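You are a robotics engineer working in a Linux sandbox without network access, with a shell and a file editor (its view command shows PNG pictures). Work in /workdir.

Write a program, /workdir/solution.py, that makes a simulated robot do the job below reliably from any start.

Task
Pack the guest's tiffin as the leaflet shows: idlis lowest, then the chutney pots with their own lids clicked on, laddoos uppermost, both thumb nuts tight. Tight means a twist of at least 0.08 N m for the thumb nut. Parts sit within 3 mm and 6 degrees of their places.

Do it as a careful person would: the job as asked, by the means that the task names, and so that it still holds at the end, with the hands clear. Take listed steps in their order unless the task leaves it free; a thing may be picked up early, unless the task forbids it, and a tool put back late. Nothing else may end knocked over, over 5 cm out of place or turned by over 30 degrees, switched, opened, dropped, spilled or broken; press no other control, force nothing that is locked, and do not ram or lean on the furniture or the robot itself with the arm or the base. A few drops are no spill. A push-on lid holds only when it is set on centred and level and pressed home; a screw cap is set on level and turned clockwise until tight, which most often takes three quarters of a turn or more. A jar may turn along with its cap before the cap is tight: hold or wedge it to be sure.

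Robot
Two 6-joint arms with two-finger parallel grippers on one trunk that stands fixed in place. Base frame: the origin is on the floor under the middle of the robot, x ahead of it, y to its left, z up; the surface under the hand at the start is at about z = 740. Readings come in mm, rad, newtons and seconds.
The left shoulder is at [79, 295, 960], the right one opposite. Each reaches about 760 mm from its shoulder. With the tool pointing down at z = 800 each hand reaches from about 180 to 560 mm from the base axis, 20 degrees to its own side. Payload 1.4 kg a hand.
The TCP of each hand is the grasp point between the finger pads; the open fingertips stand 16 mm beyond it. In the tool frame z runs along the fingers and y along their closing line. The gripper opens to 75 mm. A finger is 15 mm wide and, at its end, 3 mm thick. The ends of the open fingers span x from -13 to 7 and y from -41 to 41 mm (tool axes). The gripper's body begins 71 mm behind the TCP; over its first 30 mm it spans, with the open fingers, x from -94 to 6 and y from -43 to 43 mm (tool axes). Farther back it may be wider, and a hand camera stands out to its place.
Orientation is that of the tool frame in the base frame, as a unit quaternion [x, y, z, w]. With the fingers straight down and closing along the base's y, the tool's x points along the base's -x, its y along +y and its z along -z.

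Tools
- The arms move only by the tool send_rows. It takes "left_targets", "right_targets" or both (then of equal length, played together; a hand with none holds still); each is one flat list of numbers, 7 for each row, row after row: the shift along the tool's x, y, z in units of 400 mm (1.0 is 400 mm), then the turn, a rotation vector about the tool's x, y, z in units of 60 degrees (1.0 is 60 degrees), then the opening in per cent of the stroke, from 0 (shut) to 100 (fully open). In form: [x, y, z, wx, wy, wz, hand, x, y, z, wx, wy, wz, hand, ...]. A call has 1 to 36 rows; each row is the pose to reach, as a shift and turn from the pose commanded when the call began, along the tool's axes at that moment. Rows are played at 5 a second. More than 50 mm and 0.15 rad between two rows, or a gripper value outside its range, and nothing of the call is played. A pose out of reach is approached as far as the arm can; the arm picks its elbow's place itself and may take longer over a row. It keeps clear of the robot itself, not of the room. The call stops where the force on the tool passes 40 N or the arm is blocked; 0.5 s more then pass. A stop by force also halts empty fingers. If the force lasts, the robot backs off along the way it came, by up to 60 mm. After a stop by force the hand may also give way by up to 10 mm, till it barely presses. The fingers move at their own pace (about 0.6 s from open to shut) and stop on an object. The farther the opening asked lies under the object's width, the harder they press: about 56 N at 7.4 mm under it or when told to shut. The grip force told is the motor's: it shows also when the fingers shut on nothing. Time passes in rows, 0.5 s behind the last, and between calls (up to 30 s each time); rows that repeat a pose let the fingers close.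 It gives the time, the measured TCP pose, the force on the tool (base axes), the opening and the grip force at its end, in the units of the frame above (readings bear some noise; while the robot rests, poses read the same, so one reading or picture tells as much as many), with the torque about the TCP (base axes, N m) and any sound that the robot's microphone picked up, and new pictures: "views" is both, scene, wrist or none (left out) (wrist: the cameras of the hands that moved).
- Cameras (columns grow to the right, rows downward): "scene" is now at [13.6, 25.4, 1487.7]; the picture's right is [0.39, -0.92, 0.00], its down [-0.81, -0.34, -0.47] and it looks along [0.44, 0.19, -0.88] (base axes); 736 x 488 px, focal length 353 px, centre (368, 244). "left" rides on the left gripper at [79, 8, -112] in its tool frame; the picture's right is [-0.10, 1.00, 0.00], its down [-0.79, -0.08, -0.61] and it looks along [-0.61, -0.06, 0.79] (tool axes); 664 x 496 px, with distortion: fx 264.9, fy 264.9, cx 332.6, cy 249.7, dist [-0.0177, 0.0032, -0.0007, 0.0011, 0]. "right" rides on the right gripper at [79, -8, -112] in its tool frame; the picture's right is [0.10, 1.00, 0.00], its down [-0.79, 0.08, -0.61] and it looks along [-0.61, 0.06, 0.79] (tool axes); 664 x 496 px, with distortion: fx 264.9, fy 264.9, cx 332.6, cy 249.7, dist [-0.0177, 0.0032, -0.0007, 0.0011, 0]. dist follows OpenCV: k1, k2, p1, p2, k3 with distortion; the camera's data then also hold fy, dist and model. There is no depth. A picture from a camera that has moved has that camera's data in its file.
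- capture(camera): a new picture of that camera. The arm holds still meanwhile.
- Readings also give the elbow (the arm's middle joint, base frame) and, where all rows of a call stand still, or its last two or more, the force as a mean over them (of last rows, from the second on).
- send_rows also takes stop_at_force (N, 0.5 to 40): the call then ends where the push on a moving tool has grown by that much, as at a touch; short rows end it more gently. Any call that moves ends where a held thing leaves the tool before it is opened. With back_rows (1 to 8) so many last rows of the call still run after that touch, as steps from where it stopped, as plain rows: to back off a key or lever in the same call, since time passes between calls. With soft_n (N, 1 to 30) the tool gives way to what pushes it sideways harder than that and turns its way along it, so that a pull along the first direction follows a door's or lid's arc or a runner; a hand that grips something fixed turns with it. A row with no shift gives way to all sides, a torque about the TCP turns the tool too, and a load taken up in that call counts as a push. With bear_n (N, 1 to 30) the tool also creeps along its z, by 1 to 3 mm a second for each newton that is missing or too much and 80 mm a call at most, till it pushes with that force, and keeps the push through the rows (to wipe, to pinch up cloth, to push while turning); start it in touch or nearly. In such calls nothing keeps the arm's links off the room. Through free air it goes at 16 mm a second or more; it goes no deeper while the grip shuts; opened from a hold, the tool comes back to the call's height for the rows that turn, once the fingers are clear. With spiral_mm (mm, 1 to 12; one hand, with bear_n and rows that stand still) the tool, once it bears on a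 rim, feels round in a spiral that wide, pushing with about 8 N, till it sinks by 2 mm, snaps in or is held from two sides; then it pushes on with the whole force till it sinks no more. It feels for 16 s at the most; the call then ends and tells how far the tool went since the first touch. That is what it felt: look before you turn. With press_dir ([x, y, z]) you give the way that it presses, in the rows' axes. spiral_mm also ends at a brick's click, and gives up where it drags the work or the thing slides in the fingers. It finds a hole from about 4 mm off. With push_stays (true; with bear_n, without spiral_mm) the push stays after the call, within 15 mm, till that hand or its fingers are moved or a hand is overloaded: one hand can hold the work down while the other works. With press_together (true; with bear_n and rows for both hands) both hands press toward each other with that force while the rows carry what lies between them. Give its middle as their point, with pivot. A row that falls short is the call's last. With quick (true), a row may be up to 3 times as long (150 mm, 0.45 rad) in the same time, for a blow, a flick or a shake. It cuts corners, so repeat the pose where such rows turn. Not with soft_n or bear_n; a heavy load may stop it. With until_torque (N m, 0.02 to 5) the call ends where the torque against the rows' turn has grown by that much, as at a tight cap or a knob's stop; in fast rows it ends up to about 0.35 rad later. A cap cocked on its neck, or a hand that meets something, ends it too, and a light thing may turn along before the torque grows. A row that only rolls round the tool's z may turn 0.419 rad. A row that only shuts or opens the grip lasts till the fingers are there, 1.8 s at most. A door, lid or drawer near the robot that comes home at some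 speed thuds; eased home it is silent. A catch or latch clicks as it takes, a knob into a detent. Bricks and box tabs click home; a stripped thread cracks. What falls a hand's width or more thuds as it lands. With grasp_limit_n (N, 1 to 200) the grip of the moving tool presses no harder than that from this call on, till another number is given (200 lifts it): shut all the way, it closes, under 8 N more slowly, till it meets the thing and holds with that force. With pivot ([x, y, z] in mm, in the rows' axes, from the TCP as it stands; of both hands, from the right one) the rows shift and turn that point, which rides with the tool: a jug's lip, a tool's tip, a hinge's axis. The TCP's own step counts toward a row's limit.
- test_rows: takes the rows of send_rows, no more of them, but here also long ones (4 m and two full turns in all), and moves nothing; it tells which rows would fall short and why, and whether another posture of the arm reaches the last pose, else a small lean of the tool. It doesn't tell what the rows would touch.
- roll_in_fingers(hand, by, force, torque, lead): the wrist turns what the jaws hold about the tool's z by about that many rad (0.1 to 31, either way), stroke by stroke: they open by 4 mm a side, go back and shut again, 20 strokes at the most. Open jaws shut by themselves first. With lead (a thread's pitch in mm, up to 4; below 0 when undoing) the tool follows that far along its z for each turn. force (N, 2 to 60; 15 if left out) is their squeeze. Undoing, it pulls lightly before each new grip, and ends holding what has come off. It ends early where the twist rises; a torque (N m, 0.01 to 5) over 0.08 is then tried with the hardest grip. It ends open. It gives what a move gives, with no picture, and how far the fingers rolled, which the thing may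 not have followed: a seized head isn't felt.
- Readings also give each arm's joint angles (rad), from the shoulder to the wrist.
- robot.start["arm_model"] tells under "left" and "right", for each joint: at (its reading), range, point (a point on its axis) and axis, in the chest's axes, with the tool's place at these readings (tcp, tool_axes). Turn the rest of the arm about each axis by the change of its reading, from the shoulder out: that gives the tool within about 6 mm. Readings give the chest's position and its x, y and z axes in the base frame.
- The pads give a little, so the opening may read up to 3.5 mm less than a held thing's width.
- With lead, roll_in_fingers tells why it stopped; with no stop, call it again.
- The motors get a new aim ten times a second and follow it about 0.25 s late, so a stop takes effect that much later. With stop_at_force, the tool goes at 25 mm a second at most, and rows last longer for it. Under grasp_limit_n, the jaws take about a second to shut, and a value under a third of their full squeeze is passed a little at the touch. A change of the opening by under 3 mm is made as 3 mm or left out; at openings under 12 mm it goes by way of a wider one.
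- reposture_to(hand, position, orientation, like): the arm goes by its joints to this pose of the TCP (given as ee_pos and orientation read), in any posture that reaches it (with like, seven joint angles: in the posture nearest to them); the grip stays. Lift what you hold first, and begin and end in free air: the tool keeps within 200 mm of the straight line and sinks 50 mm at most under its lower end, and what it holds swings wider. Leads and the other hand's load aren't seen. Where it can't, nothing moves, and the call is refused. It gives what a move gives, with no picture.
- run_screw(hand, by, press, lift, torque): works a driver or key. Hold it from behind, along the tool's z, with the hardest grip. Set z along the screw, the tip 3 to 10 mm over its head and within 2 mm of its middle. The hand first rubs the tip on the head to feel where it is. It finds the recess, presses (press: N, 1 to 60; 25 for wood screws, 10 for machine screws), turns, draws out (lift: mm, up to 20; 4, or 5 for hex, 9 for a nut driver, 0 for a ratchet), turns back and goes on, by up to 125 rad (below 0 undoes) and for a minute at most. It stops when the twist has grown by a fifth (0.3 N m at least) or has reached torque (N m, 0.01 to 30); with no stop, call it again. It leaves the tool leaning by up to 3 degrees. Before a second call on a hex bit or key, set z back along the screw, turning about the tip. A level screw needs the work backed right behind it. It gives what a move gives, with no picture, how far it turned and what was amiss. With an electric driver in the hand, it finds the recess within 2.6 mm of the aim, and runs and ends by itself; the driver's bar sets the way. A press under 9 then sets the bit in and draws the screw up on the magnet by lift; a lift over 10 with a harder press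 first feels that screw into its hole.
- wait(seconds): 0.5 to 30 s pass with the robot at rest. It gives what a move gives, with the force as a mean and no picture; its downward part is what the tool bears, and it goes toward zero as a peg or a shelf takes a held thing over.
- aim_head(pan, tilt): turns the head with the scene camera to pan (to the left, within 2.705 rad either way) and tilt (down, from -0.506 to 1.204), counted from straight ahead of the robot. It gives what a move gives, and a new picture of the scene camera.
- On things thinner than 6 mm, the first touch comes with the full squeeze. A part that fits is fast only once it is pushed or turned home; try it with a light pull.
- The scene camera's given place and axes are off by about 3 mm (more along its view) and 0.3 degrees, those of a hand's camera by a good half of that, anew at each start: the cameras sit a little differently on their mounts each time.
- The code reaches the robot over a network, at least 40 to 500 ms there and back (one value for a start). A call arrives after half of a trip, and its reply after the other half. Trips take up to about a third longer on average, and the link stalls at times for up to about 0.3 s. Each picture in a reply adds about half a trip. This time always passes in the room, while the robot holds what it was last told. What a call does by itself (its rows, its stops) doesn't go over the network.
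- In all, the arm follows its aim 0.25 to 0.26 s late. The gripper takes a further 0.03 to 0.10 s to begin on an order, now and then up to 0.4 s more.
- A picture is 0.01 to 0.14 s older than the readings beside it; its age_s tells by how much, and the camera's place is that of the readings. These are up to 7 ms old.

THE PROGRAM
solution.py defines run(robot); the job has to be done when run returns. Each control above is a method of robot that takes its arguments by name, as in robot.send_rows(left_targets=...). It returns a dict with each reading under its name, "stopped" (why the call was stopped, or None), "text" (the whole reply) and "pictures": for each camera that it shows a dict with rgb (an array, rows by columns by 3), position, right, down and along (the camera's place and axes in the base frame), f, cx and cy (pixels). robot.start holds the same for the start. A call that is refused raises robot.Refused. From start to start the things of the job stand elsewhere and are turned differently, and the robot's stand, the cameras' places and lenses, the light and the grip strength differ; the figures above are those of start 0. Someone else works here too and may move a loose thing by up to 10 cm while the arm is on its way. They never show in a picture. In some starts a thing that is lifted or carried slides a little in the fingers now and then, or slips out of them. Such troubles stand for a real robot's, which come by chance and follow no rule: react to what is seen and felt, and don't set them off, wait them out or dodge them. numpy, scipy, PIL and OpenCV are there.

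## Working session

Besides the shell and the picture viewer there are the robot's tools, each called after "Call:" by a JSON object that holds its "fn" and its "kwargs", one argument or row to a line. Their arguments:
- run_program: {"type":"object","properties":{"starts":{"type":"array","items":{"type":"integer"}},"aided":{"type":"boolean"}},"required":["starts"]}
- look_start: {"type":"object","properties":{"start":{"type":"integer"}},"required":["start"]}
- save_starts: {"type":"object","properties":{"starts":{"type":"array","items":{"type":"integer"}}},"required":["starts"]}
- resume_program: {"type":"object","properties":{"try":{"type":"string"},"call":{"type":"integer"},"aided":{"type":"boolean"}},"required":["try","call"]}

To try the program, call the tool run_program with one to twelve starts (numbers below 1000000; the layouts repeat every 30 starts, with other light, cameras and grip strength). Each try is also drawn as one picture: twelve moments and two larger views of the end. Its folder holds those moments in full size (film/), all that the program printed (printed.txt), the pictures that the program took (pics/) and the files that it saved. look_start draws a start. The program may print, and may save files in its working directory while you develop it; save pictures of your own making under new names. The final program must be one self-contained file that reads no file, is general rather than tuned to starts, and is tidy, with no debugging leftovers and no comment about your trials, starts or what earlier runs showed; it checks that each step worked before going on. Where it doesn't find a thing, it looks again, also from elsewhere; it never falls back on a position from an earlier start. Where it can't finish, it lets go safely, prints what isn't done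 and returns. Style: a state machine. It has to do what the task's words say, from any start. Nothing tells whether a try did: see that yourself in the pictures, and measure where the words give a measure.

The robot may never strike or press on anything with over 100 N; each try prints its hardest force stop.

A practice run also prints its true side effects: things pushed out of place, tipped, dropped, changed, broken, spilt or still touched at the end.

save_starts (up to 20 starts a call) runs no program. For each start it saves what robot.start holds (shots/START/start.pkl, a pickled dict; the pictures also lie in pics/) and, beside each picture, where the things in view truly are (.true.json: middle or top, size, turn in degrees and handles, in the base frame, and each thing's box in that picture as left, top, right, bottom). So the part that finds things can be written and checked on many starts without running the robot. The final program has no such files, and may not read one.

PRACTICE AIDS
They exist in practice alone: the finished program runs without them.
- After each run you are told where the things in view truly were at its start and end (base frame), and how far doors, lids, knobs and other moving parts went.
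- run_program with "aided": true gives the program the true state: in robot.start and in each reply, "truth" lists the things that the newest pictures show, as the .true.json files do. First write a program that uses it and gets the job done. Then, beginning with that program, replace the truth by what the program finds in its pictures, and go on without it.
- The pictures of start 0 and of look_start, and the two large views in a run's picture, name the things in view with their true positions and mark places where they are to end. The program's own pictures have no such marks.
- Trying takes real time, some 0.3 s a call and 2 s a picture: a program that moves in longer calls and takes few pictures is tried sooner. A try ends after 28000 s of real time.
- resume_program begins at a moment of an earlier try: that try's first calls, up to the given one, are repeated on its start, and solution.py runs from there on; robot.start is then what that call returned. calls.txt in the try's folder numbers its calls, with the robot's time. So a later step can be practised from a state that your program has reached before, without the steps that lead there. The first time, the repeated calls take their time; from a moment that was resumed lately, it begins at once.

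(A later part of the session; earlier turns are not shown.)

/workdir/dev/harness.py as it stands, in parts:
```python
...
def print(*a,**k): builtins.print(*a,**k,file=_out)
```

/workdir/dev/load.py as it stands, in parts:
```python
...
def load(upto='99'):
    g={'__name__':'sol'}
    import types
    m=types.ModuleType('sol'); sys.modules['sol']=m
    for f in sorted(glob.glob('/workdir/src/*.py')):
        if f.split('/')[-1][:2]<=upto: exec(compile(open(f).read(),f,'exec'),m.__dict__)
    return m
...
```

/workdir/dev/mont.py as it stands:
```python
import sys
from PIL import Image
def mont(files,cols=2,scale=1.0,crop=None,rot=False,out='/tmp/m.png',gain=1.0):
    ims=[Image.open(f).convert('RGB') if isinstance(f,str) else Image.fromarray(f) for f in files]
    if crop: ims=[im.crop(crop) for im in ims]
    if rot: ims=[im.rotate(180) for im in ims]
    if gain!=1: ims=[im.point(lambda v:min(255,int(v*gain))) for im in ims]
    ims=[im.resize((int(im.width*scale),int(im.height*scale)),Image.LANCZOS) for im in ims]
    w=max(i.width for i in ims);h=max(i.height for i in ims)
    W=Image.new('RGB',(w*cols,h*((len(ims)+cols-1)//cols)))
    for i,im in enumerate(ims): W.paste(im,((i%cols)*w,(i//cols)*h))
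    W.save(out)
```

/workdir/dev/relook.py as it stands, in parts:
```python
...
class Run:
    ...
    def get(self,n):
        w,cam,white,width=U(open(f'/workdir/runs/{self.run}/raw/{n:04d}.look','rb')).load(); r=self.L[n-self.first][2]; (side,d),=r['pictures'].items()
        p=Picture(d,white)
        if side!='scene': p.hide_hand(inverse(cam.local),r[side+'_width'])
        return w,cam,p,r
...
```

```bash
cd /workdir && cat src/06_world.py
```

```text
# ------------------------------------------------------------------ the table and what is on it

LYING = spread(0.1, 10, 15, 0.2)
WANDER = spread(0.09, 0.09, 0.35, 0.35)
SLIDING = spread(5, 5, 3, 3) * [1, 1, 1, 1, 0.3, 1]
TRUSTED, SURE, AT_ODDS = 0.55, 0.75, 30.0


class Thing(Body):
    def __init__(self, belief, kind):
        super().__init__(belief, None, np.eye(4), LYING)
        self.kind = kind
        self.exposed = 0.0      # share of its outline that the last picture should have shown
        self.doubted = False    # it was not seen where it should have been
        self.pinch = None       # where it is held, tool axes
        self.failed_grasps = []

    @property
    def held(self):
        return self.parent is not None and not isinstance(self.parent, Thing)

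    @property
    def loose(self):
        return self.parent is None

    def jolt(self, share=1.0):
        """Allows for this thing's having been bumped, or having slid in the fingers."""
        if self.held:
            self.loosen(share * (SLIDING if self.kind.skin is None else SLIDING * [0.3, 0.5, 0, 1, 1, 1]), self.pinch)
        elif self.loose:
            self.belief.loosen(self, share * spread(0, 5, 8, 0))
        else:
            guided = self.parent.kind is not TIN
            self.belief.loosen(self, share * (spread(0, 0.3, 0.3, 0) if guided else spread(0, 0, 3, 0)))
            self.parent.jolt(share if guided else 0.5 * share)

    def put_on(self, base):
        """Takes it that this thing was let go on another, or on the table, and may have settled."""
        placed = self.pose()
        if base is None:
            floor = TRAY_Z if self.kind.food and placed[2, 3] > (TABLE_Z + TRAY_Z) / 2 else TABLE_Z
            return self.reset(None, pose(rot_z(yaw_of(placed)), [*placed[:2, 3], floor]), spread(0.1, 3, 3, 0.2))
        self.pass_to(base, spread(2, 1.5, 1.5, 1.5) if self.kind.skin is None else spread(0.5, 0, 2.0, 1.0))
        if self.kind.skin is not None:
            self.local = pose(np.eye(3), self.local[:3, 3])

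    def align_with(self, place):
        """Of a part's two like ends, calls that one its first which points the way of `place`."""
        if self.local[:3, 0] @ place[:3, 0] < 0:
            self.local = self.local @ pose(rot_z(np.pi), np.zeros(3))

    def seat(self, place, guided):
        """Takes it that this thing rests level at the height of its place, and right on it if it is guided."""
        if guided:
            self.reset(self.parent, place, spread(0.15, 0.4, 0.4, 0.4))
        else:
            self.reset(self.parent, pose(np.eye(3), [*self.local[:2, 3], place[2, 3]]), spread(0.2, 0, 1.0, 0.4))

    def hides(self, eye, points):
        """Which of these points (base frame) this thing covers for an eye above them."""
        back = inverse(self.pose())
        points, rays = carry(back, points), carry(back, eye) - carry(back, points)
        rays /= norm(rays)[:, None]
        z, climb = points[:, 2], rays[:, 2]
        hidden = np.zeros(len(points), bool)
        for x, bore, radius, low, high, rounding in self.kind.drums:
            start, flat = points[:, :2] - [x, 0], rays[:, :2]
            a, b = np.sum(flat * flat, axis=1) + 1e-9, np.sum(start * flat, axis=1)
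            room = b * b - a * (np.sum(start * start, axis=1) - (radius + 0.7 - 0.15 * rounding) ** 2)
            near, far = ((-b + sign * np.sqrt(np.maximum(room, 0))) / a for sign in (-1, 1))
            entry = np.where((norm(start) < bore) & (z > low), far, np.maximum(near, 4))
            hidden |= (room > 0) & (far > 4) & (z + entry * climb < high - 0.2 * rounding) & (z + far * climb > low)
        return hidden


def opened(mask, size):
    """What remains of a region of the plan when all that is narrower than `size` is taken away."""
    return cv2.morphologyEx(mask.astype(np.uint8), cv2.MORPH_OPEN, square(size)) > 0


def distance_to(mask):
    """The distance from a region of the plan, negative within it."""
    outside, inside = (cv2.distanceTransform(m.astype(np.uint8), cv2.DIST_L2, 5) for m in (~mask, mask))
    return np.clip(CELL * (outside - inside), -200, 200)


def hull_of(xy):
    mask = np.zeros(PLAN.shape[:2], np.uint8)
    if len(xy):
        cv2.fillConvexPoly(mask, cv2.convexHull(np.round(cells(xy)).astype(np.int32)), 1)
    return mask > 0


class Room:
    """The fixed things on and around the table, as the head sees them.

    Large pale things (walls, leaflets) count as tall and may lean away; others count as low.
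    """

    def __init__(self):
        self.bare, self.green, self.pale = np.zeros((3, *PLAN.shape[:2]), bool)
        self.tall, self.low, self.tray = np.full((3, *PLAN.shape[:2]), 200, np.float32)
        self.front, self.eye = PLAN[0, 0, 0], None

    def take_in(self, picture, lens):
        colours, shown = plan_view(picture, lens, TABLE_Z + 5)
        self.bare |= shown & (likeness(colours, "table") > 0.5) & (colours.mean(axis=2) > 40)
        self.green |= shown & (likeness(colours, "tray") > 0.5)
        self.pale |= shown & (colours[..., 2] > 1.07 * colours[..., 0]) & (colours.mean(axis=2) > 60)
        self.eye = lens[:3, 3]

    def work_out(self, things):
        """Makes the maps of distances, leaving out what the known things hide."""
        for thing in things:
            for solid in [solid for solid in thing.kind.drums if solid[2] > ROD_RADIUS]:
                points = carry(thing.pose(), skin_of([solid], 8.0))
                shadow = self.eye + (points - self.eye) * (self.eye[2] - TABLE_Z) / (self.eye[2] - points[:, 2:])
                self.bare |= hull_of(np.vstack([points, shadow])[:, :2])
        _, labels, stats, _ = cv2.connectedComponentsWithStats(opened(self.green, 8).astype(np.uint8))
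        tray = hull_of(PLAN[(labels > 0) & (stats[labels, cv2.CC_STAT_AREA] * CELL ** 2 > 8000)])
        solid = ~opened(self.bare, 22) & (distance_to(tray) > 12)
        share = (~solid).mean(axis=1)
        first = np.argmax(share > 0.6 * share.max())
        solid[:first + 8] = opened(solid, 60)[first + 8]
        solid = opened(solid, 20)
        tall = opened(solid & ~opened(~self.pale, 70), 110)
        self.front = PLAN[first, 0, 0]
        self.tall, self.low, self.tray = distance_to(tall), distance_to(solid), distance_to(tray)

    def gaps(self, points):
        """How far points are from the robot's stand, from the fixed things and from the tray's rim."""
        x, y, z = points.T
        height, at = z - TABLE_Z, cells(points[:, :2])
        return np.minimum.reduce([np.maximum(x - 150, z - 925), x - 90,
                                  sample(self.tall, cells(np.c_[x - 0.6 * height, y])) + 8,
                                  np.maximum(sample(self.low, at) + 0.3 * height, height - 110),
                                  np.maximum(np.abs(sample(self.tray, at) + 4) - 4, height - 10)])

    def free(self, points):
        """How far within the bare table these places lie, or within the tray if they are at its height."""
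        at = cells(points[..., :2])
        table = np.minimum.reduce([points[..., 0] - self.front, sample(self.low, at), sample(self.tray, at)])
        return np.where(points[..., 2] > TABLE_Z + 2, -sample(self.tray, at) - 6, table)


def adrift(camera):
    """Whether too little is known of a camera's axes to look for each thing by itself."""
    return norm(camera.doubt()[:3]) > 1.2 * DEG


class World:
    """All that is known of the things, and the means to learn more from a picture."""

    def __init__(self):
        self.belief = Belief()
        self.things = []
        self.missing = [Thing(self.belief, kind) for kind in KINDS for _ in range(kind.count)]
        self.room = Room()

    def of_kind(self, kind):
        return [thing for thing in self.things if thing.kind is kind]

    def tiffin(self):
        """The frame and the flat parts on it, lowest first."""
        parts = [thing for thing in self.things if thing.kind.skin is None and isinstance(thing.parent, Thing)]
        return self.of_kind(FRAME) + sorted(parts, key=lambda part: part.local[2, 3])

    def lose(self, thing):
        self.things.remove(thing)
        self.missing.append(thing)
        thing.reset(None, thing.pose(), LYING)

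    def measure(self, camera, body, sighting):
        placed, J = body.seen_from(camera)
        return sighting.root @ J, sighting.pull - sighting.root @ twist_between(sighting.placed, placed)

    def take_in(self, camera, pairs):
        """Updates the belief with pairs of a body and its sighting."""
        def measure():
            slopes, misfits = zip(*(self.measure(camera, *pair) for pair in pairs))
            return np.vstack(slopes), np.concatenate(misfits)
        if pairs:
            self.belief.update(measure)

    def in_plain_view(self, camera, kind, placed, things):
        """A test for points (camera axes) of a part at this pose: that none of these things covers them."""
        lens = camera.pose()
        way = placed[:3, 3] - lens[:3, 3]
        between = [other for other in things if norm(np.cross(other.pose()[:3, 3] - lens[:3, 3], way)) / norm(way)
                   < other.kind.radius + kind.radius + other.kind.height + kind.height]

        def visible(points):
            points = carry(lens, points)
            return ~np.any([np.zeros(len(points), bool)] + [other.hides(lens[:3, 3], points) for other in between], axis=0)
        return visible

    def uncovered(self, camera, thing):
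        others = [other for other in self.things if other is not thing or thing.kind.skin is None]
        return self.in_plain_view(camera, thing.kind, thing.pose(), others)

    def slack(self, camera, thing):
        """A thing's pose in a camera's axes, and generously how far it may be off."""
        placed, J = thing.seen_from(camera)
        root = in_axes(inverse(camera.pose())) * spread(0.3, 0.5, 1.0, 1.0)
        return placed, 2 * J @ self.belief.P @ J.T + root @ root.T

    def orient(self, picture, camera):
        """Finds how a camera that is not yet calibrated looks at the known things."""
        contours = []
        for thing in self.things:
            placed = thing.seen_from(camera)[0]
            if 60 < placed[2, 3] and norm(placed[:3, 3]) < 520:
                points, _, normals, seen = in_view(picture, thing.kind, placed, None)
                some = slice(None, None, 1 + len(points) // 24)
                if seen > 0.5:
                    contours.append((thing.kind.colour, carry(placed, points[some]), normals[some]))
        if contours:
            J = in_axes(camera.pose()).T @ camera.slopes()
            return seek(picture, contours, np.zeros(3), 1.5 * J @ self.belief.P @ J.T, 700)
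        return np.zeros(6)

    def tin_around(self, thing):
        for tin in self.of_kind(TIN) if thing.kind.skin is not None else []:
            x, y, z = carry(inverse(tin.pose()), thing.pose()[:3, 3])
            if np.hypot(x, y) < TIN_RADIUS and 0 < z < TIN_TOP:
                return tin

    def mirrored(self, camera, thing):
        """Whether a thing is seen against the inside of a tin's wall, whose reflections falsify its outline."""
        way = camera.pose()[:3, 3] - thing.pose()[:3, 3]
        return self.tin_around(thing) and (thing.held or way[2] < 0.8 * norm(way))

    def recognise(self, picture, thing, placed, slack, visible, least):
        sighting = fit(picture, thing.kind.in_shade if self.tin_around(thing) else thing.kind, placed, slack, visible)
        if sighting and sighting.support > least and sighting.seen > 0.25:
            if sighting.fill > 0.25 or sighting.support > 0.9 or not thing.loose:
                return sighting

    def follow(self, picture, camera):
        """Refines all things that a picture shows; gives the sightings that agree with each other."""
        lost_bearings = adrift(camera)
        turned_by = nudged(np.eye(4), self.orient(picture, camera)) if lost_bearings else np.eye(4)
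        found = {}
        for thing in self.things:
            placed, slack = self.slack(camera, thing)
            if lost_bearings:
                placed, slack = turned_by @ placed, np.diag(spread(1.5, 1.5, 5, 5) ** 2)
            visible = None if lost_bearings else self.uncovered(camera, thing)
            unseen = placed[2, 3] < 40 or self.mirrored(camera, thing)
            thing.exposed = 0.0 if unseen else in_view(picture, thing.kind, placed, visible)[3]
            if thing.exposed > 0.2 and (sighting := self.recognise(picture, thing, placed, slack, visible, TRUSTED)):
                found[thing] = sighting
        while found:
            surprises = self.belief.surprises([self.measure(camera, *pair) for pair in found.items()])
            if max(surprises) < AT_ODDS:
                break
            del found[list(found)[np.argmax(surprises)]]
        if lost_bearings and len(found) < max(3, sum(thing.exposed > 0.7 for thing in self.things) / 2):
            return {}
        self.take_in(camera, list(found.items()))
        tiffin = self.tiffin()
        for thing in sorted(self.things, key=lambda thing: -thing.exposed * thing.kind.radius):
            astray = self.tin_around(thing) and not set(tiffin) & set(found)
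            if thing not in found and thing.exposed > 0.35 and not astray and (sighting := self.trace(picture, camera, thing)):
                found[thing] = sighting
        for group in [tiffin] + [[thing] for thing in self.things if thing not in tiffin]:
            seen = set(group) & set(found)
            if seen or any(thing.exposed > 0.7 for thing in group):
                group[0].doubted = not seen
        return found

    def trace(self, picture, camera, thing):
        """Looks for a thing a little way off its place."""
        calm = self.belief.P.copy()
        thing.jolt()
        sighting = self.recognise(picture, thing, *self.slack(camera, thing), self.uncovered(camera, thing), SURE)
        if sighting and sighting.seen > 0.35 and self.belief.surprises([self.measure(camera, thing, sighting)])[0] < AT_ODDS:
            self.take_in(camera, [(thing, sighting)])
            return sighting
        self.belief.P = calm

    def discover(self, picture, camera, wanted, least=SURE):
        """Looks all over a picture for things that are missing or are not where they were."""
        lens, wanted, found = camera.pose(), list(wanted), {}
        root = in_axes(inverse(lens)) * spread(0.4, 8, 5, 3)

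        def lying_at(placed):
            return [thing for thing in self.things if not thing.held and footprint(thing.kind, thing.pose(), placed[:2, 3], 5)]

        tiffin = self.tiffin()
        if len(tiffin) > 1 and tiffin[0] in wanted:
            wanted.remove(tiffin[0])
            found.update(self.relocate(picture, camera))
        others = [thing for thing in self.things if thing not in wanted]
        sightings = []
        for kind in [kind for kind in KINDS if any(thing.kind is kind for thing in wanted)]:
            for placed in candidates(picture, lens, kind, kind.floor):
                if not set(lying_at(placed)) & set(others) and lies_free(picture, kind, inverse(lens) @ placed) > 0.4:
                    sightings.append(fit(picture, kind, inverse(lens) @ placed, root @ root.T,
                                         self.in_plain_view(camera, kind, placed, others)))
        for sighting in sorted(filter(None, sightings), key=lambda s: -merit(picture, s)):
            placed = lens @ sighting.placed
            placed = pose(rot_z(yaw_of(placed)), [*placed[:2, 3], floor_under(picture, sighting)])
            ofkind = [thing for thing in wanted if thing.kind is sighting.kind]
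            if merit(picture, sighting) < least or not ofkind or not set(lying_at(placed)) <= set(wanted):
                continue
            thing = min(ofkind, key=lambda t: 150.0 if t in self.missing else norm(t.pose()[:3, 3] - placed[:3, 3]))
            for other in lying_at(placed):
                self.lose(other)
            if thing in self.missing:
                self.missing.remove(thing)
                self.things.append(thing)
            wanted.remove(thing)
            thing.reset(None, placed, LYING)
            thing.doubted, found[thing] = False, sighting
            self.take_in(camera, [(thing, sighting)])
        return found

    def relocate(self, picture, camera):
        """Looks all over a picture for the tiffin, which shows best by its uppermost tin or its lid."""
        frame, *_, top = [part for part in self.tiffin() if part.kind is not HANDLE]
        was, rest = frame.local, [thing.pose()[:2, 3] for thing in self.of_kind(top.kind) if thing.loose]
        for placed in candidates(picture, camera.pose(), top.kind, top.pose()[2, 3]):
            if norm(placed[:2, 3] - was[:2, 3]) < 130 and all(norm(placed[:2, 3] - at) > 80 for at in rest):
                frame.local = pose(rot_z(wrap(yaw_of(placed) - yaw_of(was), np.pi)) @ was[:3, :3], [*placed[:2, 3], was[2, 3]])
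                if sighting := self.trace(picture, camera, top):
                    frame.doubted = False
                    return {top: sighting}
                frame.local = was
        return {}

    def rummage(self, picture, camera, tin):
        """Looks for missing things on the floor of a tin."""
        found = {}
        for thing in [thing for thing in self.missing if thing.kind.skin is not None]:
            taken = [other.pose()[:3, 3] for other in self.things if other.parent is tin]
            for spot in [np.zeros(3), *arc(0, 0, 24, spacing=18)[:, :3]]:
                thing.reset(tin, pose(np.eye(3), spot + TIN_FLOOR * UP), spread(0.5, 0, 6, 1))
                sighting = self.recognise(picture, thing, *self.slack(camera, thing), self.uncovered(camera, thing), SURE)
                if sighting and sighting.seen > 0.5 and all(norm(carry(camera.pose(), sighting.placed[:3, 3]) - at) > 28 for at in taken):
                    self.missing.remove(thing)
                    self.things.append(thing)
                    self.take_in(camera, [(thing, sighting)])
                    thing.doubted, found[thing] = False, sighting
                    break
        return found

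    def unaccounted(self):
        return self.missing + [thing for thing in self.things if thing.doubted and thing.loose]


class Hand:
    """The estimate of where one gripper and its camera truly are."""

    def __init__(self, world, start, side):
        self.world, self.side = world, side
        self.chain = Chain(start, side)
        self.linkage = Linkage(world.belief, self.chain)
        self.tool = Body(world.belief, self.linkage, np.eye(4), WANDER)
        mount = inverse(self.chain.tool) @ Picture(start["pictures"][side], np.ones(3)).given
        self.camera = Body(world.belief, self.tool, mount, spread(0.2, 0.2, 1.6, 1.6))
        self.width, self.whites = STROKE, []

    @property
    def calibrated(self):
        return not adrift(self.camera)

    def read(self, reply):
        reading = pose(Rotation.from_quat(reply[self.side + "_orientation"]).as_matrix(), reply[self.side + "_ee_pos"])
        moved = twist_between(self.linkage.reading, reading)
        way = norm(moved[3:]) + 200 * norm(moved[:3])
        self.width = reply[self.side + "_width"]
        if way > 0.6:
            self.linkage.read(np.array(reply[self.side + "_joint angles"])[Chain.MOVING], reading)
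            kept = 0.93 * np.exp(-way / 200)
            self.tool.local = blend(np.eye(4), self.tool.local, kept)
            stretched = 1 + min(self.linkage.straying(self.linkage.pose()) / 0.13, 3) ** 2
            self.world.belief.fade(self.tool, kept, WANDER * np.repeat([1, stretched], 3))

    def picture(self, reply):
        """The hand camera's picture; its first pictures, from high above, tell the table's colour."""
        if len(self.whites) < 5:
            self.whites.append(Picture(reply["pictures"][self.side]).white)
        picture = Picture(reply["pictures"][self.side], np.median(self.whites, axis=0))
        picture.hide_hand(inverse(self.camera.local), self.width)
        return picture

    def find_fingers(self, picture):
        """Learns how the camera sits from the outline of the fully open fingers."""
        sighting = fit(picture, FINGERS, inverse(self.camera.local), np.diag(spread(0.2, 0.2, 2, 2) ** 2))
        if sighting and sighting.support > 0.7:
            self.world.take_in(self.camera, [(self.tool, sighting)])


class Head:
    def __init__(self, world):
        self.world = world
        self.neck = Body(world.belief, None, np.eye(4), np.zeros(6))
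        self.camera = Body(world.belief, self.neck, np.eye(4), spread(0.3, 0.3, 2.5, 4.0))

    def picture(self, reply):
        picture = Picture(reply["pictures"]["scene"])
        self.neck.reset(None, picture.given, spread(0.05, 0.05, 0.5, 0.5))
        return picture
```

```bash
cd /workdir && cat > dev/food.py <<'E'
import pickle,sys,re,numpy as np
np.set_printoptions(precision=1,suppress=True,linewidth=170)
for run in sys.argv[1:]:
    log=pickle.load(open(f'runs/{run}/log.pkl','rb')); last={}
    print('---',run)
    for n,(name,kw,r) in enumerate(log):
        T=r.get('truth') if r.get('pictures') else None
        if not T: continue
        fr=[t for t in T if t['name']=='tiffin frame']
        if not fr: continue
        fr=fr[0]; c=np.array(fr['centre'][:2]); a=np.radians(fr['yaw']); R=np.array([[np.cos(a),np.sin(a)],[-np.sin(a),np.cos(a)]])
        tins=[t for t in T if t['name']=='tiffin tin' and np.hypot(*(t['centre'][:2]-c))<4 and t['foot_top_z'][0]<828]
        if not tins: continue
        top=max(tins,key=lambda t:t['centre'][2]); c=np.array(top['centre'][:2]); z0=top['foot_top_z'][0]
        S=[]
        for t in T:
            if t['name'] in('small idli','laddoo') or 'chutney' in t['name']:
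                d=R@(t['centre'][:2]-c)
                if np.hypot(*d)<50 and 0<t['foot_top_z'][0]-z0<7: S.append((round(np.hypot(*d),1),round(np.degrees(np.arctan2(d[1],d[0]))),t['foot_top_z'][0]-z0,t['tilt']))
        key=[(round(s[0]/1.5),round(s[1]/5)) for s in S]
        if S and key!=last: print(n,' '.join('(r%.1f a%d z%d t%d)'%s for s in S))
        last=key
E
python3 dev/food.py 026_start{31,40,53,56,59,33} | cut -c1-150
```

```text
--- 026_start31
182 (r26.2 a33 z4 t0)
265 (r27.6 a149 z4 t0) (r27.2 a32 z4 t0)
301 (r27.6 a149 z4 t0) (r26.9 a-90 z4 t0) (r27.2 a32 z4 t0)
332 (r28.3 a147 z4 t0) (r26.9 a-90 z4 t0) (r27.2 a32 z4 t0)
426 (r25.6 a-134 z4 t0)
455 (r27.8 a-45 z4 t0) (r25.6 a-134 z4 t0)
490 (r28.7 a44 z4 t0) (r27.8 a-45 z4 t0) (r25.6 a-134 z4 t0)
522 (r28.7 a44 z4 t0) (r26.8 a132 z4 t0) (r27.8 a-45 z4 t0) (r25.6 a-134 z4 t0)
--- 026_start40
304 (r27.8 a-141 z4 t0)
341 (r26.4 a-150 z4 t0)
383 (r25.6 a-148 z4 t0)
--- 026_start53
158 (r28.7 a-151 z4 t0)
220 (r27.5 a-33 z4 t0) (r28.7 a-151 z4 t0)
255 (r27.5 a-33 z4 t0) (r28.0 a90 z4 t0) (r28.7 a-151 z4 t0)
362 (r26.9 a45 z4 t0)
388 (r28.3 a138 z4 t0) (r26.9 a45 z4 t0)
418 (r28.3 a138 z4 t0) (r27.6 a-136 z4 t0) (r26.9 a45 z4 t0)
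444 (r28.3 a138 z4 t0) (r27.6 a-136 z4 t0) (r31.9 a49 z4 t0) (r16.4 a-38 z4 t0)
454 (r28.3 a138 z4 t0) (r27.6 a-136 z4 t0) (r31.9 a49 z4 t0)
473 (r28.3 a138 z4 t0) (r28.3 a-138 z4 t0) (r32.6 a50 z4 t0) (r26.2 a-43 z4 t0)
--- 026_start56
169 (r26.9 a31 z4 t0)
243 (r28.3 a148 z4 t0) (r27.8 a30 z4 t0)
287 (r28.3 a148 z4 t0) (r28.0 a-88 z4 t0) (r27.8 a30 z4 t0)
404 (r25.5 a-132 z4 t0)
434 (r27.6 a-46 z4 t0) (r25.5 a-132 z4 t0)
470 (r27.6 a-46 z4 t0) (r25.5 a-132 z4 t0) (r26.2 a40 z4 t0)
510 (r24.8 a133 z4 t0) (r27.6 a-46 z4 t0) (r25.5 a-132 z4 t0) (r26.2 a40 z4 t0)
--- 026_start59
213 (r23.0 a-90 z4 t0)
253 (r23.0 a-90 z4 t0) (r23.0 a88 z6 t2)
257 (r23.0 a-90 z4 t0)
265 (r22.0 a-90 z4 t0) (r24.1 a85 z4 t0)
--- 026_start33
243 (r21.0 a-92 z4 t0)
283 (r21.0 a-92 z4 t0) (r25.0 a89 z4 t0)
374 (r22.0 a-92 z4 t0) (r24.2 a84 z4 t0)
```

```bash
cd /workdir && for r in 31 53 56; do awk '/== put_in step . idli/{p=1} /== choose/{p=0} p' runs/026_start$r/out.txt | grep -E "look|RESULT|fingers" | sed 's/yaw [-0-9.]* //g; s/inhand.*//' | cut -c1-150 | tail -n 22; done
```

```text
  #185 look 6 idli 0.88/1.00 [347.  -28.3 749.7] tilt 0.4 | truth [347. -29. 759.] tilt 0 z [749.0, 769.0]
   RESULT idli [-22.9 -14.6   4.9] tilt 0.4 off [-0.4 -1.6  1.3]
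  #245 look 13 idli 0.87/0.65 [359.2  16.6 927.1] tilt 1.1 | truth [360.  16. 937.] tilt 1 z [927.0, 948.0] 
  #247 look 10 idli 0.61/0.65 [354.1  13.2 848.1] tilt 0.3 | truth [355.  13. 858.] tilt 2 z [848.0, 869.0] 
  #251 look 9 idli UNSEEN [355.   13.6 845.4] tilt 0.1 | truth [356.  13. 856.] tilt 2 z [845.0, 866.0] 
  #253 look 10 idli 0.61/0.65 [356.1  12.5 801.7] tilt 0.4 | truth [357.  12. 812.] tilt 2 z [801.0, 822.0] 
  #255 look 10 idli 0.65/0.65 [355.4  13.7 800.1] tilt 1.3 | truth [356.  13. 809.] tilt 2 z [799.0, 820.0] 
  #257 look 8 idli UNSEEN [355.6  13.6 763.2] tilt 0.4 | truth [356.  12. 773.] tilt 4 z [761.0, 784.0] 
  #260 look 8 idli UNSEEN [357.3  15.5 760.6] tilt 0.2 | truth [358.  15. 770.] tilt 3 z [758.0, 781.0] 
    #263 fingers 44.0 -> 43.9  F 0.2
  #265 look 9 idli 0.75/0.67 [359.2  19.3 750.6] tilt 0.7 | truth [359.  17. 759.] tilt 0 z [749.0, 769.0] doubted ['idli']
  #268 look 8 idli UNSEEN [359.2  18.6 750.7] tilt 0.7 | truth [359.  17. 759.] tilt 0 z [749.0, 769.0] doubted ['idli']
   RESULT idli [ 24.7 -14.5   5.5] tilt 0.8 off [ 2.2 -1.5  1.9]
  #283 look 14 idli 0.97/0.65 [319.    6.1 925.1] tilt 1.4 | truth [319.   6. 936.] tilt 1 z [925.0, 946.0] 
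  #285 look 10 idli 0.71/0.65 [316.3   6.  849.4] tilt 0.4 | truth [316.   5. 860.] tilt 2 z [849.0, 871.0] 
  #289 look 8 idli 0.83/0.62 [317.    3.8 844.9] tilt 0.7 | truth [317.   4. 855.] tilt 2 z [845.0, 866.0] 
  #291 look 8 idli 0.81/0.67 [316.3   4.  799.6] tilt 0.5 | truth [316.   4. 811.] tilt 2 z [800.0, 822.0] 
  #293 look 6 idli UNSEEN [314.5   4.8 762. ] tilt 0.2 | truth [314.   4. 773.] tilt 3 z [762.0, 784.0] 
    #299 fingers 44.0 -> 43.9  F 0.0
  #301 look 10 idli 0.88/0.67 [311.2   5.6 750.8] tilt 0.4 | truth [313.   5. 759.] tilt 0 z [749.0, 769.0]
  #304 look 13 idli 0.65/1.00 [311.4   5.3 751.3] tilt 0.6 | truth [313.   5. 759.] tilt 0 z [749.0, 769.0]
   RESULT idli [-0.7 28.1  6.2] tilt 0.5 off [-0.7  2.1  2.6]
  #158 look 5 idli 0.83/1.00 [324.  -14.4 751.7] tilt 0.6 | truth [323. -16. 759.] tilt 0 z [749.0, 769.0]
  #161 look 5 idli 0.75/1.00 [323.8 -14.7 751.3] tilt 0.4 | truth [323. -16. 759.] tilt 0 z [749.0, 769.0]
   RESULT idli [-24.6 -14.    6. ] tilt 0.4 off [-2.1 -1.   2.4]
  #197 look 15 idli 0.71/0.65 [323.4  34.  925.9] tilt 0.9 | truth [324.  34. 935.] tilt 2 z [925.0, 946.0] 
  #199 look 13 idli UNSEEN [321.2  28.3 848.8] tilt 0.5 | truth [322.  28. 859.] tilt 2 z [848.0, 870.0] 
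  #201 look 14 idli 0.58/0.65 [320.6  29.1 847.7] tilt 0.6 | truth [321.  29. 857.] tilt 2 z [846.0, 868.0] 
  #203 look 10 idli 0.77/0.65 [321.5  29.5 800.1] tilt 0.9 | truth [322.  29. 810.] tilt 2 z [799.0, 821.0] 
  #205 look 7 idli UNSEEN [321.9  30.5 762.7] tilt 0.5 | truth [323.  30. 773.] tilt 3 z [762.0, 784.0] 
  #207 look 8 idli UNSEEN [321.3  31.4 760.4] tilt 0.1 | truth [322.  31. 771.] tilt 3 z [760.0, 782.0] 
  #211 look 8 idli UNSEEN [323.5  33.9 760.8] tilt 0.3 | truth [324.  33. 771.] tilt 3 z [760.0, 782.0] 
    #218 fingers 44.0 -> 44.0  F 0.0
  #220 look 9 idli 0.94/0.69 [322.8  35.9 750.3] tilt 0.5 | truth [324.  34. 759.] tilt 0 z [749.0, 769.0]
  #223 look 10 idli 0.75/1.00 [323.3  34.8 749.9] tilt 0.8 | truth [324.  34. 759.] tilt 0 z [749.0, 769.0]
   RESULT idli [ 23.6 -14.2   4.2] tilt 0.9 off [ 1.  -1.2  0.6]
  #241 look 18 idli 0.94/0.65 [286.6  10.3 923.7] tilt 3.4 | truth [286.  10. 934.] tilt 5 z [921.0, 946.0] 
  #243 look 16 idli 0.77/0.65 [285.4  11.  848.4] tilt 2.9 | truth [285.  10. 859.] tilt 5 z [846.0, 871.0] 
  #245 look 13 idli 0.90/0.65 [284.9  12.2 801. ] tilt 3.2 | truth [285.  11. 812.] tilt 6 z [799.0, 824.0] 
  #247 look 9 idli UNSEEN [282.9  11.7 762.9] tilt 3.7 | truth [283.  11. 774.] tilt 6 z [761.0, 787.0] 
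    #253 fingers 44.0 -> 44.0  F 0.2
  #255 look 14 idli 0.78/0.75 [279.9  11.6 752.3] tilt 0.9 | truth [281.  11. 759.] tilt 0 z [749.0, 769.0]
  #258 look 18 idli 0.75/1.00 [280.   11.5 752.1] tilt 0.9 | truth [281.  11. 759.] tilt 0 z [749.0, 769.0]
   RESULT idli [ 0.2 28.3  6.4] tilt 0.9 off [0.2 2.3 2.8]
   RESULT idli [-23.9 -13.9   5.8] tilt 0.7 off [-1.3 -0.9  2.2]
  #225 look 15 idli 0.77/0.65 [333.2  34.1 923.9] tilt 0.9 | truth [333.  35. 933.] tilt 1 z [923.0, 944.0] 
  #227 look 14 idli 0.65/0.65 [331.6  30.9 849.2] tilt 0.3 | truth [331.  32. 859.] tilt 2 z [849.0, 870.0] 
  #229 look 12 idli 0.77/0.65 [330.7  30.5 801.8] tilt 0.4 | truth [331.  32. 812.] tilt 2 z [801.0, 823.0] 
  #231 look 7 idli UNSEEN [331.4  32.  763.2] tilt 0.2 | truth [331.  33. 773.] tilt 3 z [762.0, 785.0] 
  #235 look 7 idli UNSEEN [331.3  32.9 760.6] tilt 0.3 | truth [331.  34. 771.] tilt 3 z [759.0, 782.0] 
    #241 fingers 44.0 -> 43.9  F 0.0
  #243 look 9 idli 0.88/0.67 [332.4  38.  750.8] tilt 0.5 | truth [333.  37. 759.] tilt 0 z [749.0, 769.0]
  #246 look 8 idli 0.65/1.00 [335.5  39.  751. ] tilt 0.7 | truth [333.  37. 759.] tilt 0 z [749.0, 769.0]
   RESULT idli [ 24.8 -14.7   5. ] tilt 0.8 off [ 2.2 -1.7  1.4]
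  #259 look 19 idli 0.90/0.65 [298.8  16.  923.5] tilt 11.6 | truth [300.  17. 932.] tilt 13 z [916.0, 948.0] 
  #261 look 16 idli 0.71/0.65 [293.1  11.4 847.2] tilt 11.0 | truth [294.  12. 857.] tilt 13 z [841.0, 872.0] 
  #265 look 16 idli 0.74/0.65 [296.2  12.6 847. ] tilt 11.6 | truth [297.  13. 857.] tilt 14 z [841.0, 872.0] 
  #267 look 17 idli 0.74/0.65 [295.3  11.4 845.8] tilt 11.6 | truth [296.  12. 855.] tilt 14 z [839.0, 871.0] 
  #272 look 11 idli 0.74/0.65 [298.7  13.6 801.4] tilt 11.8 | truth [300.  14. 811.] tilt 14 z [795.0, 828.0] 
  #276 look 11 idli 0.81/0.65 [294.7  11.4 797. ] tilt 11.6 | truth [296.  12. 807.] tilt 14 z [791.0, 824.0] 
  #278 look 11 idli UNSEEN [294.4  13.  763.7] tilt 11.4 | truth [295.  14. 774.] tilt 14 z [758.0, 790.0] 
  #280 look 11 idli UNSEEN [292.2  12.1 760.4] tilt 12.0 | truth [293.  13. 771.] tilt 15 z [754.0, 787.0] 
    #285 fingers 44.0 -> 43.9  F 0.0
  #287 look 12 idli 0.73/0.62 [289.8  11.5 751.7] tilt 0.4 | truth [290.  12. 759.] tilt 0 z [749.0, 769.0]
  #290 look 16 idli 0.77/1.00 [287.1  10.5 751.4] tilt 0.3 | truth [290.  12. 759.] tilt 0 z [749.0, 769.0]
   RESULT idli [-0.7 28.   5.6] tilt 0.4 off [-0.7  2.   2. ]
```

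```bash
cd /workdir && awk '/== put_in step 5/{p=1} p' runs/026_start37/out.txt | sed 's/yaw [-0-9.]* //g' | cut -c1-170 | head -120
```

```text
#299 == put_in step 5 handle
  #301 look 9 handle 0.57/0.60 [368.7 -16.1 917. ] tilt 1.0 | truth [366. -19. 938.] tilt 1 z [916.0, 960.0] inhand [ 0.2  0.9 -0.1  0.7 -0.  -0.4]
  #303 look 9 handle 0.56/0.60 [369.3 -17.9 905.4] tilt 0.3 | truth [366. -20. 927.] tilt 0 z [905.0, 948.0] inhand [ 0.  -0.3  0.  -0.2 -0.   0. ]
    settle 3.5 -> 0.7 (3)
  #307 look 8 handle UNSEEN [370.6 -20.1 909. ] tilt 0.2 | truth [368. -22. 930.] tilt 0 z [908.0, 952.0] inhand [-0. -0. -0.  0. -0.  0.]
    settle 0.7 -> 0.8 (3)
  #311 look 8 handle UNSEEN [369.9 -20.7 908.7] tilt 0.2 | truth [367. -22. 930.] tilt 0 z [908.0, 952.0] inhand [-0.  0. -0.  0.  0. -0.]
    settle 0.8 -> 1.2 (3)
  #316 look 9 handle 0.59/0.51 [369.7 -19.  889.6] tilt 0.9 | truth [366. -21. 912.] tilt 0 z [890.0, 934.0] inhand [-0.4  0.6  0.1  0.6  0.3  0.5]
  #318 look 9 handle 0.56/0.59 [369.8 -19.3 889.1] tilt 0.6 | truth [366. -21. 912.] tilt 1 z [889.0, 934.0] inhand [ 0.2  0.3 -0.1  0.2 -0.1  0.2]
    #320 fingers 24.0 -> 23.9  F 0.1
#321 == check step 5 handle
  #322 look 9 handle 0.68/0.59 [369.6 -19.  890.7] tilt 0.4 | truth [366. -21. 911.] tilt 0 z [890.0, 933.0]
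  #325 look 13 handle 0.70/0.45 [369.2 -19.2 890.3] tilt 0.5 | truth [366. -21. 911.] tilt 0 z [890.0, 933.0]
   RESULT handle [  0.7   1.4 150.1] tilt 0.5 off [ 0.7  1.4 -0.3]
#325 == choose step 6 thumb nut
   plan left thumb nut [372.7 118.5 740.1] tilt 0.1 pitch 16 to [386.6  41.8 901.2] tilt 0.2 2.6s
#325 == fetch step 6 thumb nut
    #326 fingers 37.0 -> 36.9  F 0.1
  #328 look 6 thumb nut 1.00/1.00 [372.7 118.5 740.1] tilt 0.1
  #330 look 4 thumb nut 1.00/1.00 [372.7 118.5 740.1] tilt 0.1
    settle 1.5 -> 1.5 (0)
    settle 1.3 -> 0.8 (2)
    #334 fingers 0.0 -> 23.1  F 14.7
  #337 look 4 thumb nut 1.00/0.52 [369.9 120.5 753.6] tilt 0.6 inhand [ 0.1 -0.6 -0.  -0.  -0.1 -0.9]
#337 == put_in step 6 thumb nut
  #339 look 15 thumb nut 0.88/0.52 [387.9  46.  947.7] tilt 1.4 inhand [-0.2 -1.1  0.   0.5  0.1 -1. ]
  #341 look 13 thumb nut 1.00/0.52 [386.8  43.5 911.9] tilt 0.9 inhand [ 0.1 -0.2 -0.   0.2  0.  -0.4]
    settle 3.2 -> 0.9 (3)
  #345 look 13 thumb nut 1.00/0.52 [388.3  40.5 909.1] tilt 0.6 inhand [ 0.4  0.1 -0.   0.2 -0.  -0.4]
    settle 3.0 -> 0.6 (3)
  #349 look 12 thumb nut 0.92/0.52 [385.8  42.9 908.1] tilt 0.4 inhand [ 0.1 -0.1 -0.   0.   0.  -0. ]
    settle 0.8 -> 0.1 (1)
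  #352 look 12 thumb nut 0.96/0.52 [386.5  43.3 907.2] tilt 1.0 inhand [ 0.1  0.1 -0.   0.   0.  -0.2]
  #354 look 12 thumb nut 1.00/0.52 [386.4  43.2 907.5] tilt 1.3 inhand [ 0.2  0.1  0.   0.1 -0.  -0.2]
  #356 look 12 thumb nut 1.00/0.52 [386.7  43.1 907.4] tilt 1.4 inhand [0.2 0.1 0.  0.  0.  0. ]
  #358 look 12 thumb nut 0.92/0.52 [385.   44.5 910.8] tilt 0.5 inhand [ 0.  -0.1  0.  -0.  -0.   0. ]
    settle 1.6 -> 0.7 (3)
  #362 look 11 thumb nut 0.96/0.52 [386.2  44.  907.9] tilt 0.2 inhand [ 0.1 -0.  -0.  -0.  -0.  -0. ]
    settle 1.1 -> 0.8 (3)
  #366 look 11 thumb nut 0.96/0.52 [385.2  43.4 910.4] tilt 0.5 inhand [ 0. -0.  0.  0. -0.  0.]
    settle 0.7 -> 1.1 (3)
  #371 look 12 thumb nut 1.00/0.52 [387.   42.  907.5] tilt 1.0 inhand [ 0.   0.2  0.  -0.  -0.  -0.1]
  #373 look 12 thumb nut 1.00/0.52 [387.   42.  907.5] tilt 1.0 inhand [ 0.1  0.2  0.   0.  -0.  -0. ]
  #375 look 12 thumb nut 1.00/0.52 [387.5  41.5 907.6] tilt 0.9 inhand [-0.1  0.1  0.  -0.   0.   0. ]
  #377 look 12 thumb nut 1.00/0.52 [385.   43.6 913.6] tilt 0.5 inhand [ 0.   0.3  0.   0.1 -0.  -0.1]
    settle 2.2 -> 1.3 (3)
  #381 look 11 thumb nut 0.96/0.52 [385.4  43.9 907.5] tilt 0.3 inhand [ 0.1 -0.   0.  -0.   0.   0. ]
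    settle 1.2 -> 0.4 (1)
  #383 look 11 thumb nut 1.00/0.52 [386.   43.7 909.4] tilt 0.4 inhand [ 0.   0.1  0.   0.  -0.  -0. ]
  #385 look 12 thumb nut 1.00/0.52 [387.3  42.7 907.6] tilt 0.9 inhand [-0.   0.1  0.  -0.   0.   0. ]
  #387 look 12 thumb nut 1.00/0.52 [387.4  42.4 907.8] tilt 1.4 inhand [-0.  0.  0. -0.  0.  0.]
  #389 look 12 thumb nut 1.00/0.52 [387.9  42.5 907.6] tilt 1.3 inhand [-0.1  0.1  0.   0.   0.  -0. ]
  #391 look 12 thumb nut 1.00/0.52 [385.6  44.4 912.2] tilt 0.1 inhand [-0.1  0.1  0.   0.   0.   0. ]
    settle 1.6 -> 0.4 (2)
  #394 look 11 thumb nut 1.00/0.52 [386.1  43.8 910.2] tilt 0.2 inhand [ 0. -0.  0. -0. -0.  0.]
  #396 look 12 thumb nut 1.00/0.52 [387.4  42.7 907.6] tilt 0.8 inhand [-0.1  0.1  0.   0.   0.  -0. ]
  #398 look 12 thumb nut 1.00/0.52 [387.6  42.5 907.7] tilt 1.0 inhand [-0.  0.  0. -0. -0.  0.]
  #400 look 12 thumb nut 1.00/0.52 [387.7  42.3 907.7] tilt 1.2 inhand [-0.   0.1  0.  -0.   0.  -0. ]
Setback: the nut does not go onto its rod
#400 == recover step 6 thumb nut
  #402 look 15 thumb nut 0.92/0.52 [388.5  42.7 948.5] tilt 1.4 inhand [-0.5 -1.  -0.  -0.3 -0.1  0.6]
#402 == set_aside step 6 thumb nut
  #404 look 1 thumb nut 1.00/0.52 [369.4 313.6 769.3] tilt 1.1 inhand [-0.1  0.3  0.  -0.2  0.   0.4]
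  #406 look 1 thumb nut 1.00/0.52 [371.4 314.9 753. ] tilt 0.6 inhand [ 0.1 -0.   0.  -0.  -0.   0.1]
    settle 1.3 -> 1.3 (0)
    #409 fingers 35.1 -> 34.8  F 0.1
  #411 look 1 thumb nut 1.00/1.00 [367.7 316.4 740. ] tilt 0.0
#411 == choose step 6 thumb nut
   plan left thumb nut [367.7 316.4 740. ] tilt 0.0 pitch 16 to [386.   43.5 901.3] tilt 0.4 1.3s
#411 == fetch step 6 thumb nut
    #412 fingers 37.0 -> 38.2  F 0.1
  #414 look 7 thumb nut 1.00/1.00 [368.4 315.9 740.1] tilt 0.0
  #416 look 2 thumb nut 1.00/1.00 [368.3 315.9 740.1] tilt 0.0
    settle 2.3 -> 1.2 (1)
    settle 1.8 -> 0.8 (1)
    #420 fingers 0.0 -> 23.1  F 15.2
  #423 look 6 thumb nut 1.00/0.50 [364.1 316.1 754.2] tilt 0.4 inhand [ 0.  -0.6 -0.   0.6 -0.  -0.3]
#423 == put_in step 6 thumb nut
  #425 look 12 thumb nut 1.00/0.52 [374.3  49.3 946.8] tilt 1.4 inhand [ 0.4 -0.9 -0.   0.7  0.  -0.5]
  #427 look 12 thumb nut 1.00/0.52 [373.8  46.  911.2] tilt 1.1 inhand [ 0.1 -0.3  0.   0.3  0.1 -0.4]
    settle 1.2 -> 0.4 (3)
  #431 look 12 thumb nut 1.00/0.52 [372.9  45.3 909.7] tilt 0.5 inhand [ 0.1 -0.2  0.   0.1  0.  -0.2]
    settle 1.0 -> 0.4 (2)
  #434 look 13 thumb nut 1.00/0.52 [373.9  45.1 909.6] tilt 0.4 inhand [ 0.  -0.1 -0.   0.1  0.  -0.2]
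    settle 11.8 -> 3.1 (3)
  #439 look 14 thumb nut 1.00/0.52 [383.9  42.3 907.6] tilt 1.2 inhand [ 0.1 -0.2 -0.  -0.1 -0.1 -0.1]
  #441 look 14 thumb nut 1.00/0.52 [384.3  42.4 907.5] tilt 1.5 inhand [ 0.1 -0.1 -0.  -0.  -0.   0. ]
  #443 look 14 thumb nut 1.00/0.52 [384.8  42.2 907.4] tilt 1.8 inhand [ 0.1 -0.3  0.  -0.1 -0.   0.1]
  #445 look 14 thumb nut 1.00/0.52 [387.2  44.3 911.9] tilt 0.5 inhand [ 0.  -0.1 -0.  -0.1  0.   0.1]
    settle 2.0 -> 1.4 (3)
  #449 look 14 thumb nut 1.00/0.52 [385.3  43.8 906.9] tilt 0.3 inhand [ 0.  0. -0.  0. -0.  0.]
    settle 1.5 -> 0.4 (1)
  #451 look 14 thumb nut 1.00/0.52 [386.3  43.  908.8] tilt 0.5 inhand [-0.  0. -0.  0. -0. -0.]
  #453 look 14 thumb nut 1.00/0.52 [386.3  43.9 902.3] tilt 0.9 inhand [ 0.  -0.5  0.   0.1 -0.1 -0. ]
    settle 1.1 -> 0.9 (2)
    #457 fingers 32.0 -> 31.7  F 0.1
#458 == check step 6 thumb nut
  #459 look 15 thumb nut 1.00/1.00 [386.2  42.8 901.2] tilt 0.9
  #462 look 16 thumb nut 0.96/1.00 [386.4  42.3 900.7] tilt 1.0
   RESULT thumb nut [ 63.1  -0.8 160.7] tilt 0.6 off [-1.  -0.8 -0.6]
#462 == choose step 7 thumb nut
   plan right thumb nut [ 437.4 -137.   740. ] tilt 0.0 pitch 0 to [352.  -80.1 902.1] tilt 0.4 0.7s
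#462 == fetch step 7 thumb nut
    #464 fingers 37.0 -> 36.9  F 0.1
  #466 look 12 thumb nut 0.94/1.00 [ 437.3 -136.8  740.1] tilt 0.0 | truth [ 435. -138.  746.] tilt 0 z [740.0, 752.0]
  #468 look 8 thumb nut 0.88/1.00 [ 437.3 -136.7  740.1] tilt 0.0 | truth [ 435. -138.  746.] tilt 0 z [740.0, 752.0]
    settle 0.7 -> 0.7 (0)
    settle 1.9 -> 0.5 (1)
    #471 fingers 0.0 -> 23.1  F 14.8
  #474 look 9 thumb nut 1.00/0.50 [ 435.1 -137.4  750.5] tilt 0.4 | truth [ 433. -138.  757.] tilt 1 z [750.0, 763.0] inhand [-0.1 -0.2  0.  -0.1  0.1 -0.4]
#474 == put_in step 7 thumb nut
  #476 look 14 thumb nut 1.00/0.48 [353.6 -81.1 946.5] tilt 1.0 | truth [351. -81. 952.] tilt 0 z [946.0, 958.0] inhand [-0.  -0.4 -0.   0.1 -0.  -0.3]
  #478 look 13 thumb nut 0.87/0.48 [352.9 -81.4 910.7] tilt 0.9 | truth [350. -82. 917.] tilt 0 z [911.0, 923.0] inhand [-0.  -0.3  0.  -0.2 -0.1  0.1]
    settle 1.6 -> 1.1 (3)
  #482 look 13 thumb nut 0.96/0.48 [351.5 -80.  909.9] tilt 0.4 | truth [349. -81. 916.] tilt 0 z [910.0, 922.0] inhand [-0.1  0.   0.   0.1  0.1 -0. ]
  #484 look 13 thumb nut 0.91/0.48 [351.8 -80.1 905. ] tilt 0.7 | truth [349. -80. 912.] tilt 1 z [905.0, 918.0] inhand [-0.1 -0.3 -0.  -0.5 -0.1  0.3]
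  #486 look 13 thumb nut 0.92/0.50 [351.7 -80.3 904.7] tilt 1.0 | truth [350. -80. 912.] tilt 1 z [905.0, 918.0] inhand [-0.1 -0.3  0.  -0.3 -0.1  0.3]
  #488 look 13 thumb nut 0.87/0.48 [351.5 -79.7 904.7] tilt 0.9 | truth [350. -80. 912.] tilt 1 z [905.0, 918.0] inhand [-0.2 -0.3  0.   0.1 -0.1  0. ]
  #490 look 14 thumb nut 1.00/0.50 [351.2 -80.5 913. ] tilt 0.4 | truth [349. -81. 919.] tilt 1 z [913.0, 926.0] inhand [-0.  -0.1  0.   0.1  0.1 -0.2]
```

```bash
cd /workdir && cat dev/mo.py | head -30; python3 dev/mo.py 026_start37 339 341 349 476 478 482 "crop=(420,300,920,720)" scale=0.9 cols=3
```

```text
import sys,glob; sys.path.insert(0,'/workdir/dev')
from mont import mont
run=sys.argv[1]; fs=[glob.glob(f'/workdir/runs/{run}/o_{int(n):04d}*.jpg')[0] for n in sys.argv[2:] if n.isdigit()]
kw=dict(cols=2,scale=0.65,crop=(0,0,1328,720))
for a in sys.argv[2:]:
    if '=' in a: k,v=a.split('='); kw[k]=eval(v)
mont(fs,**kw)
```

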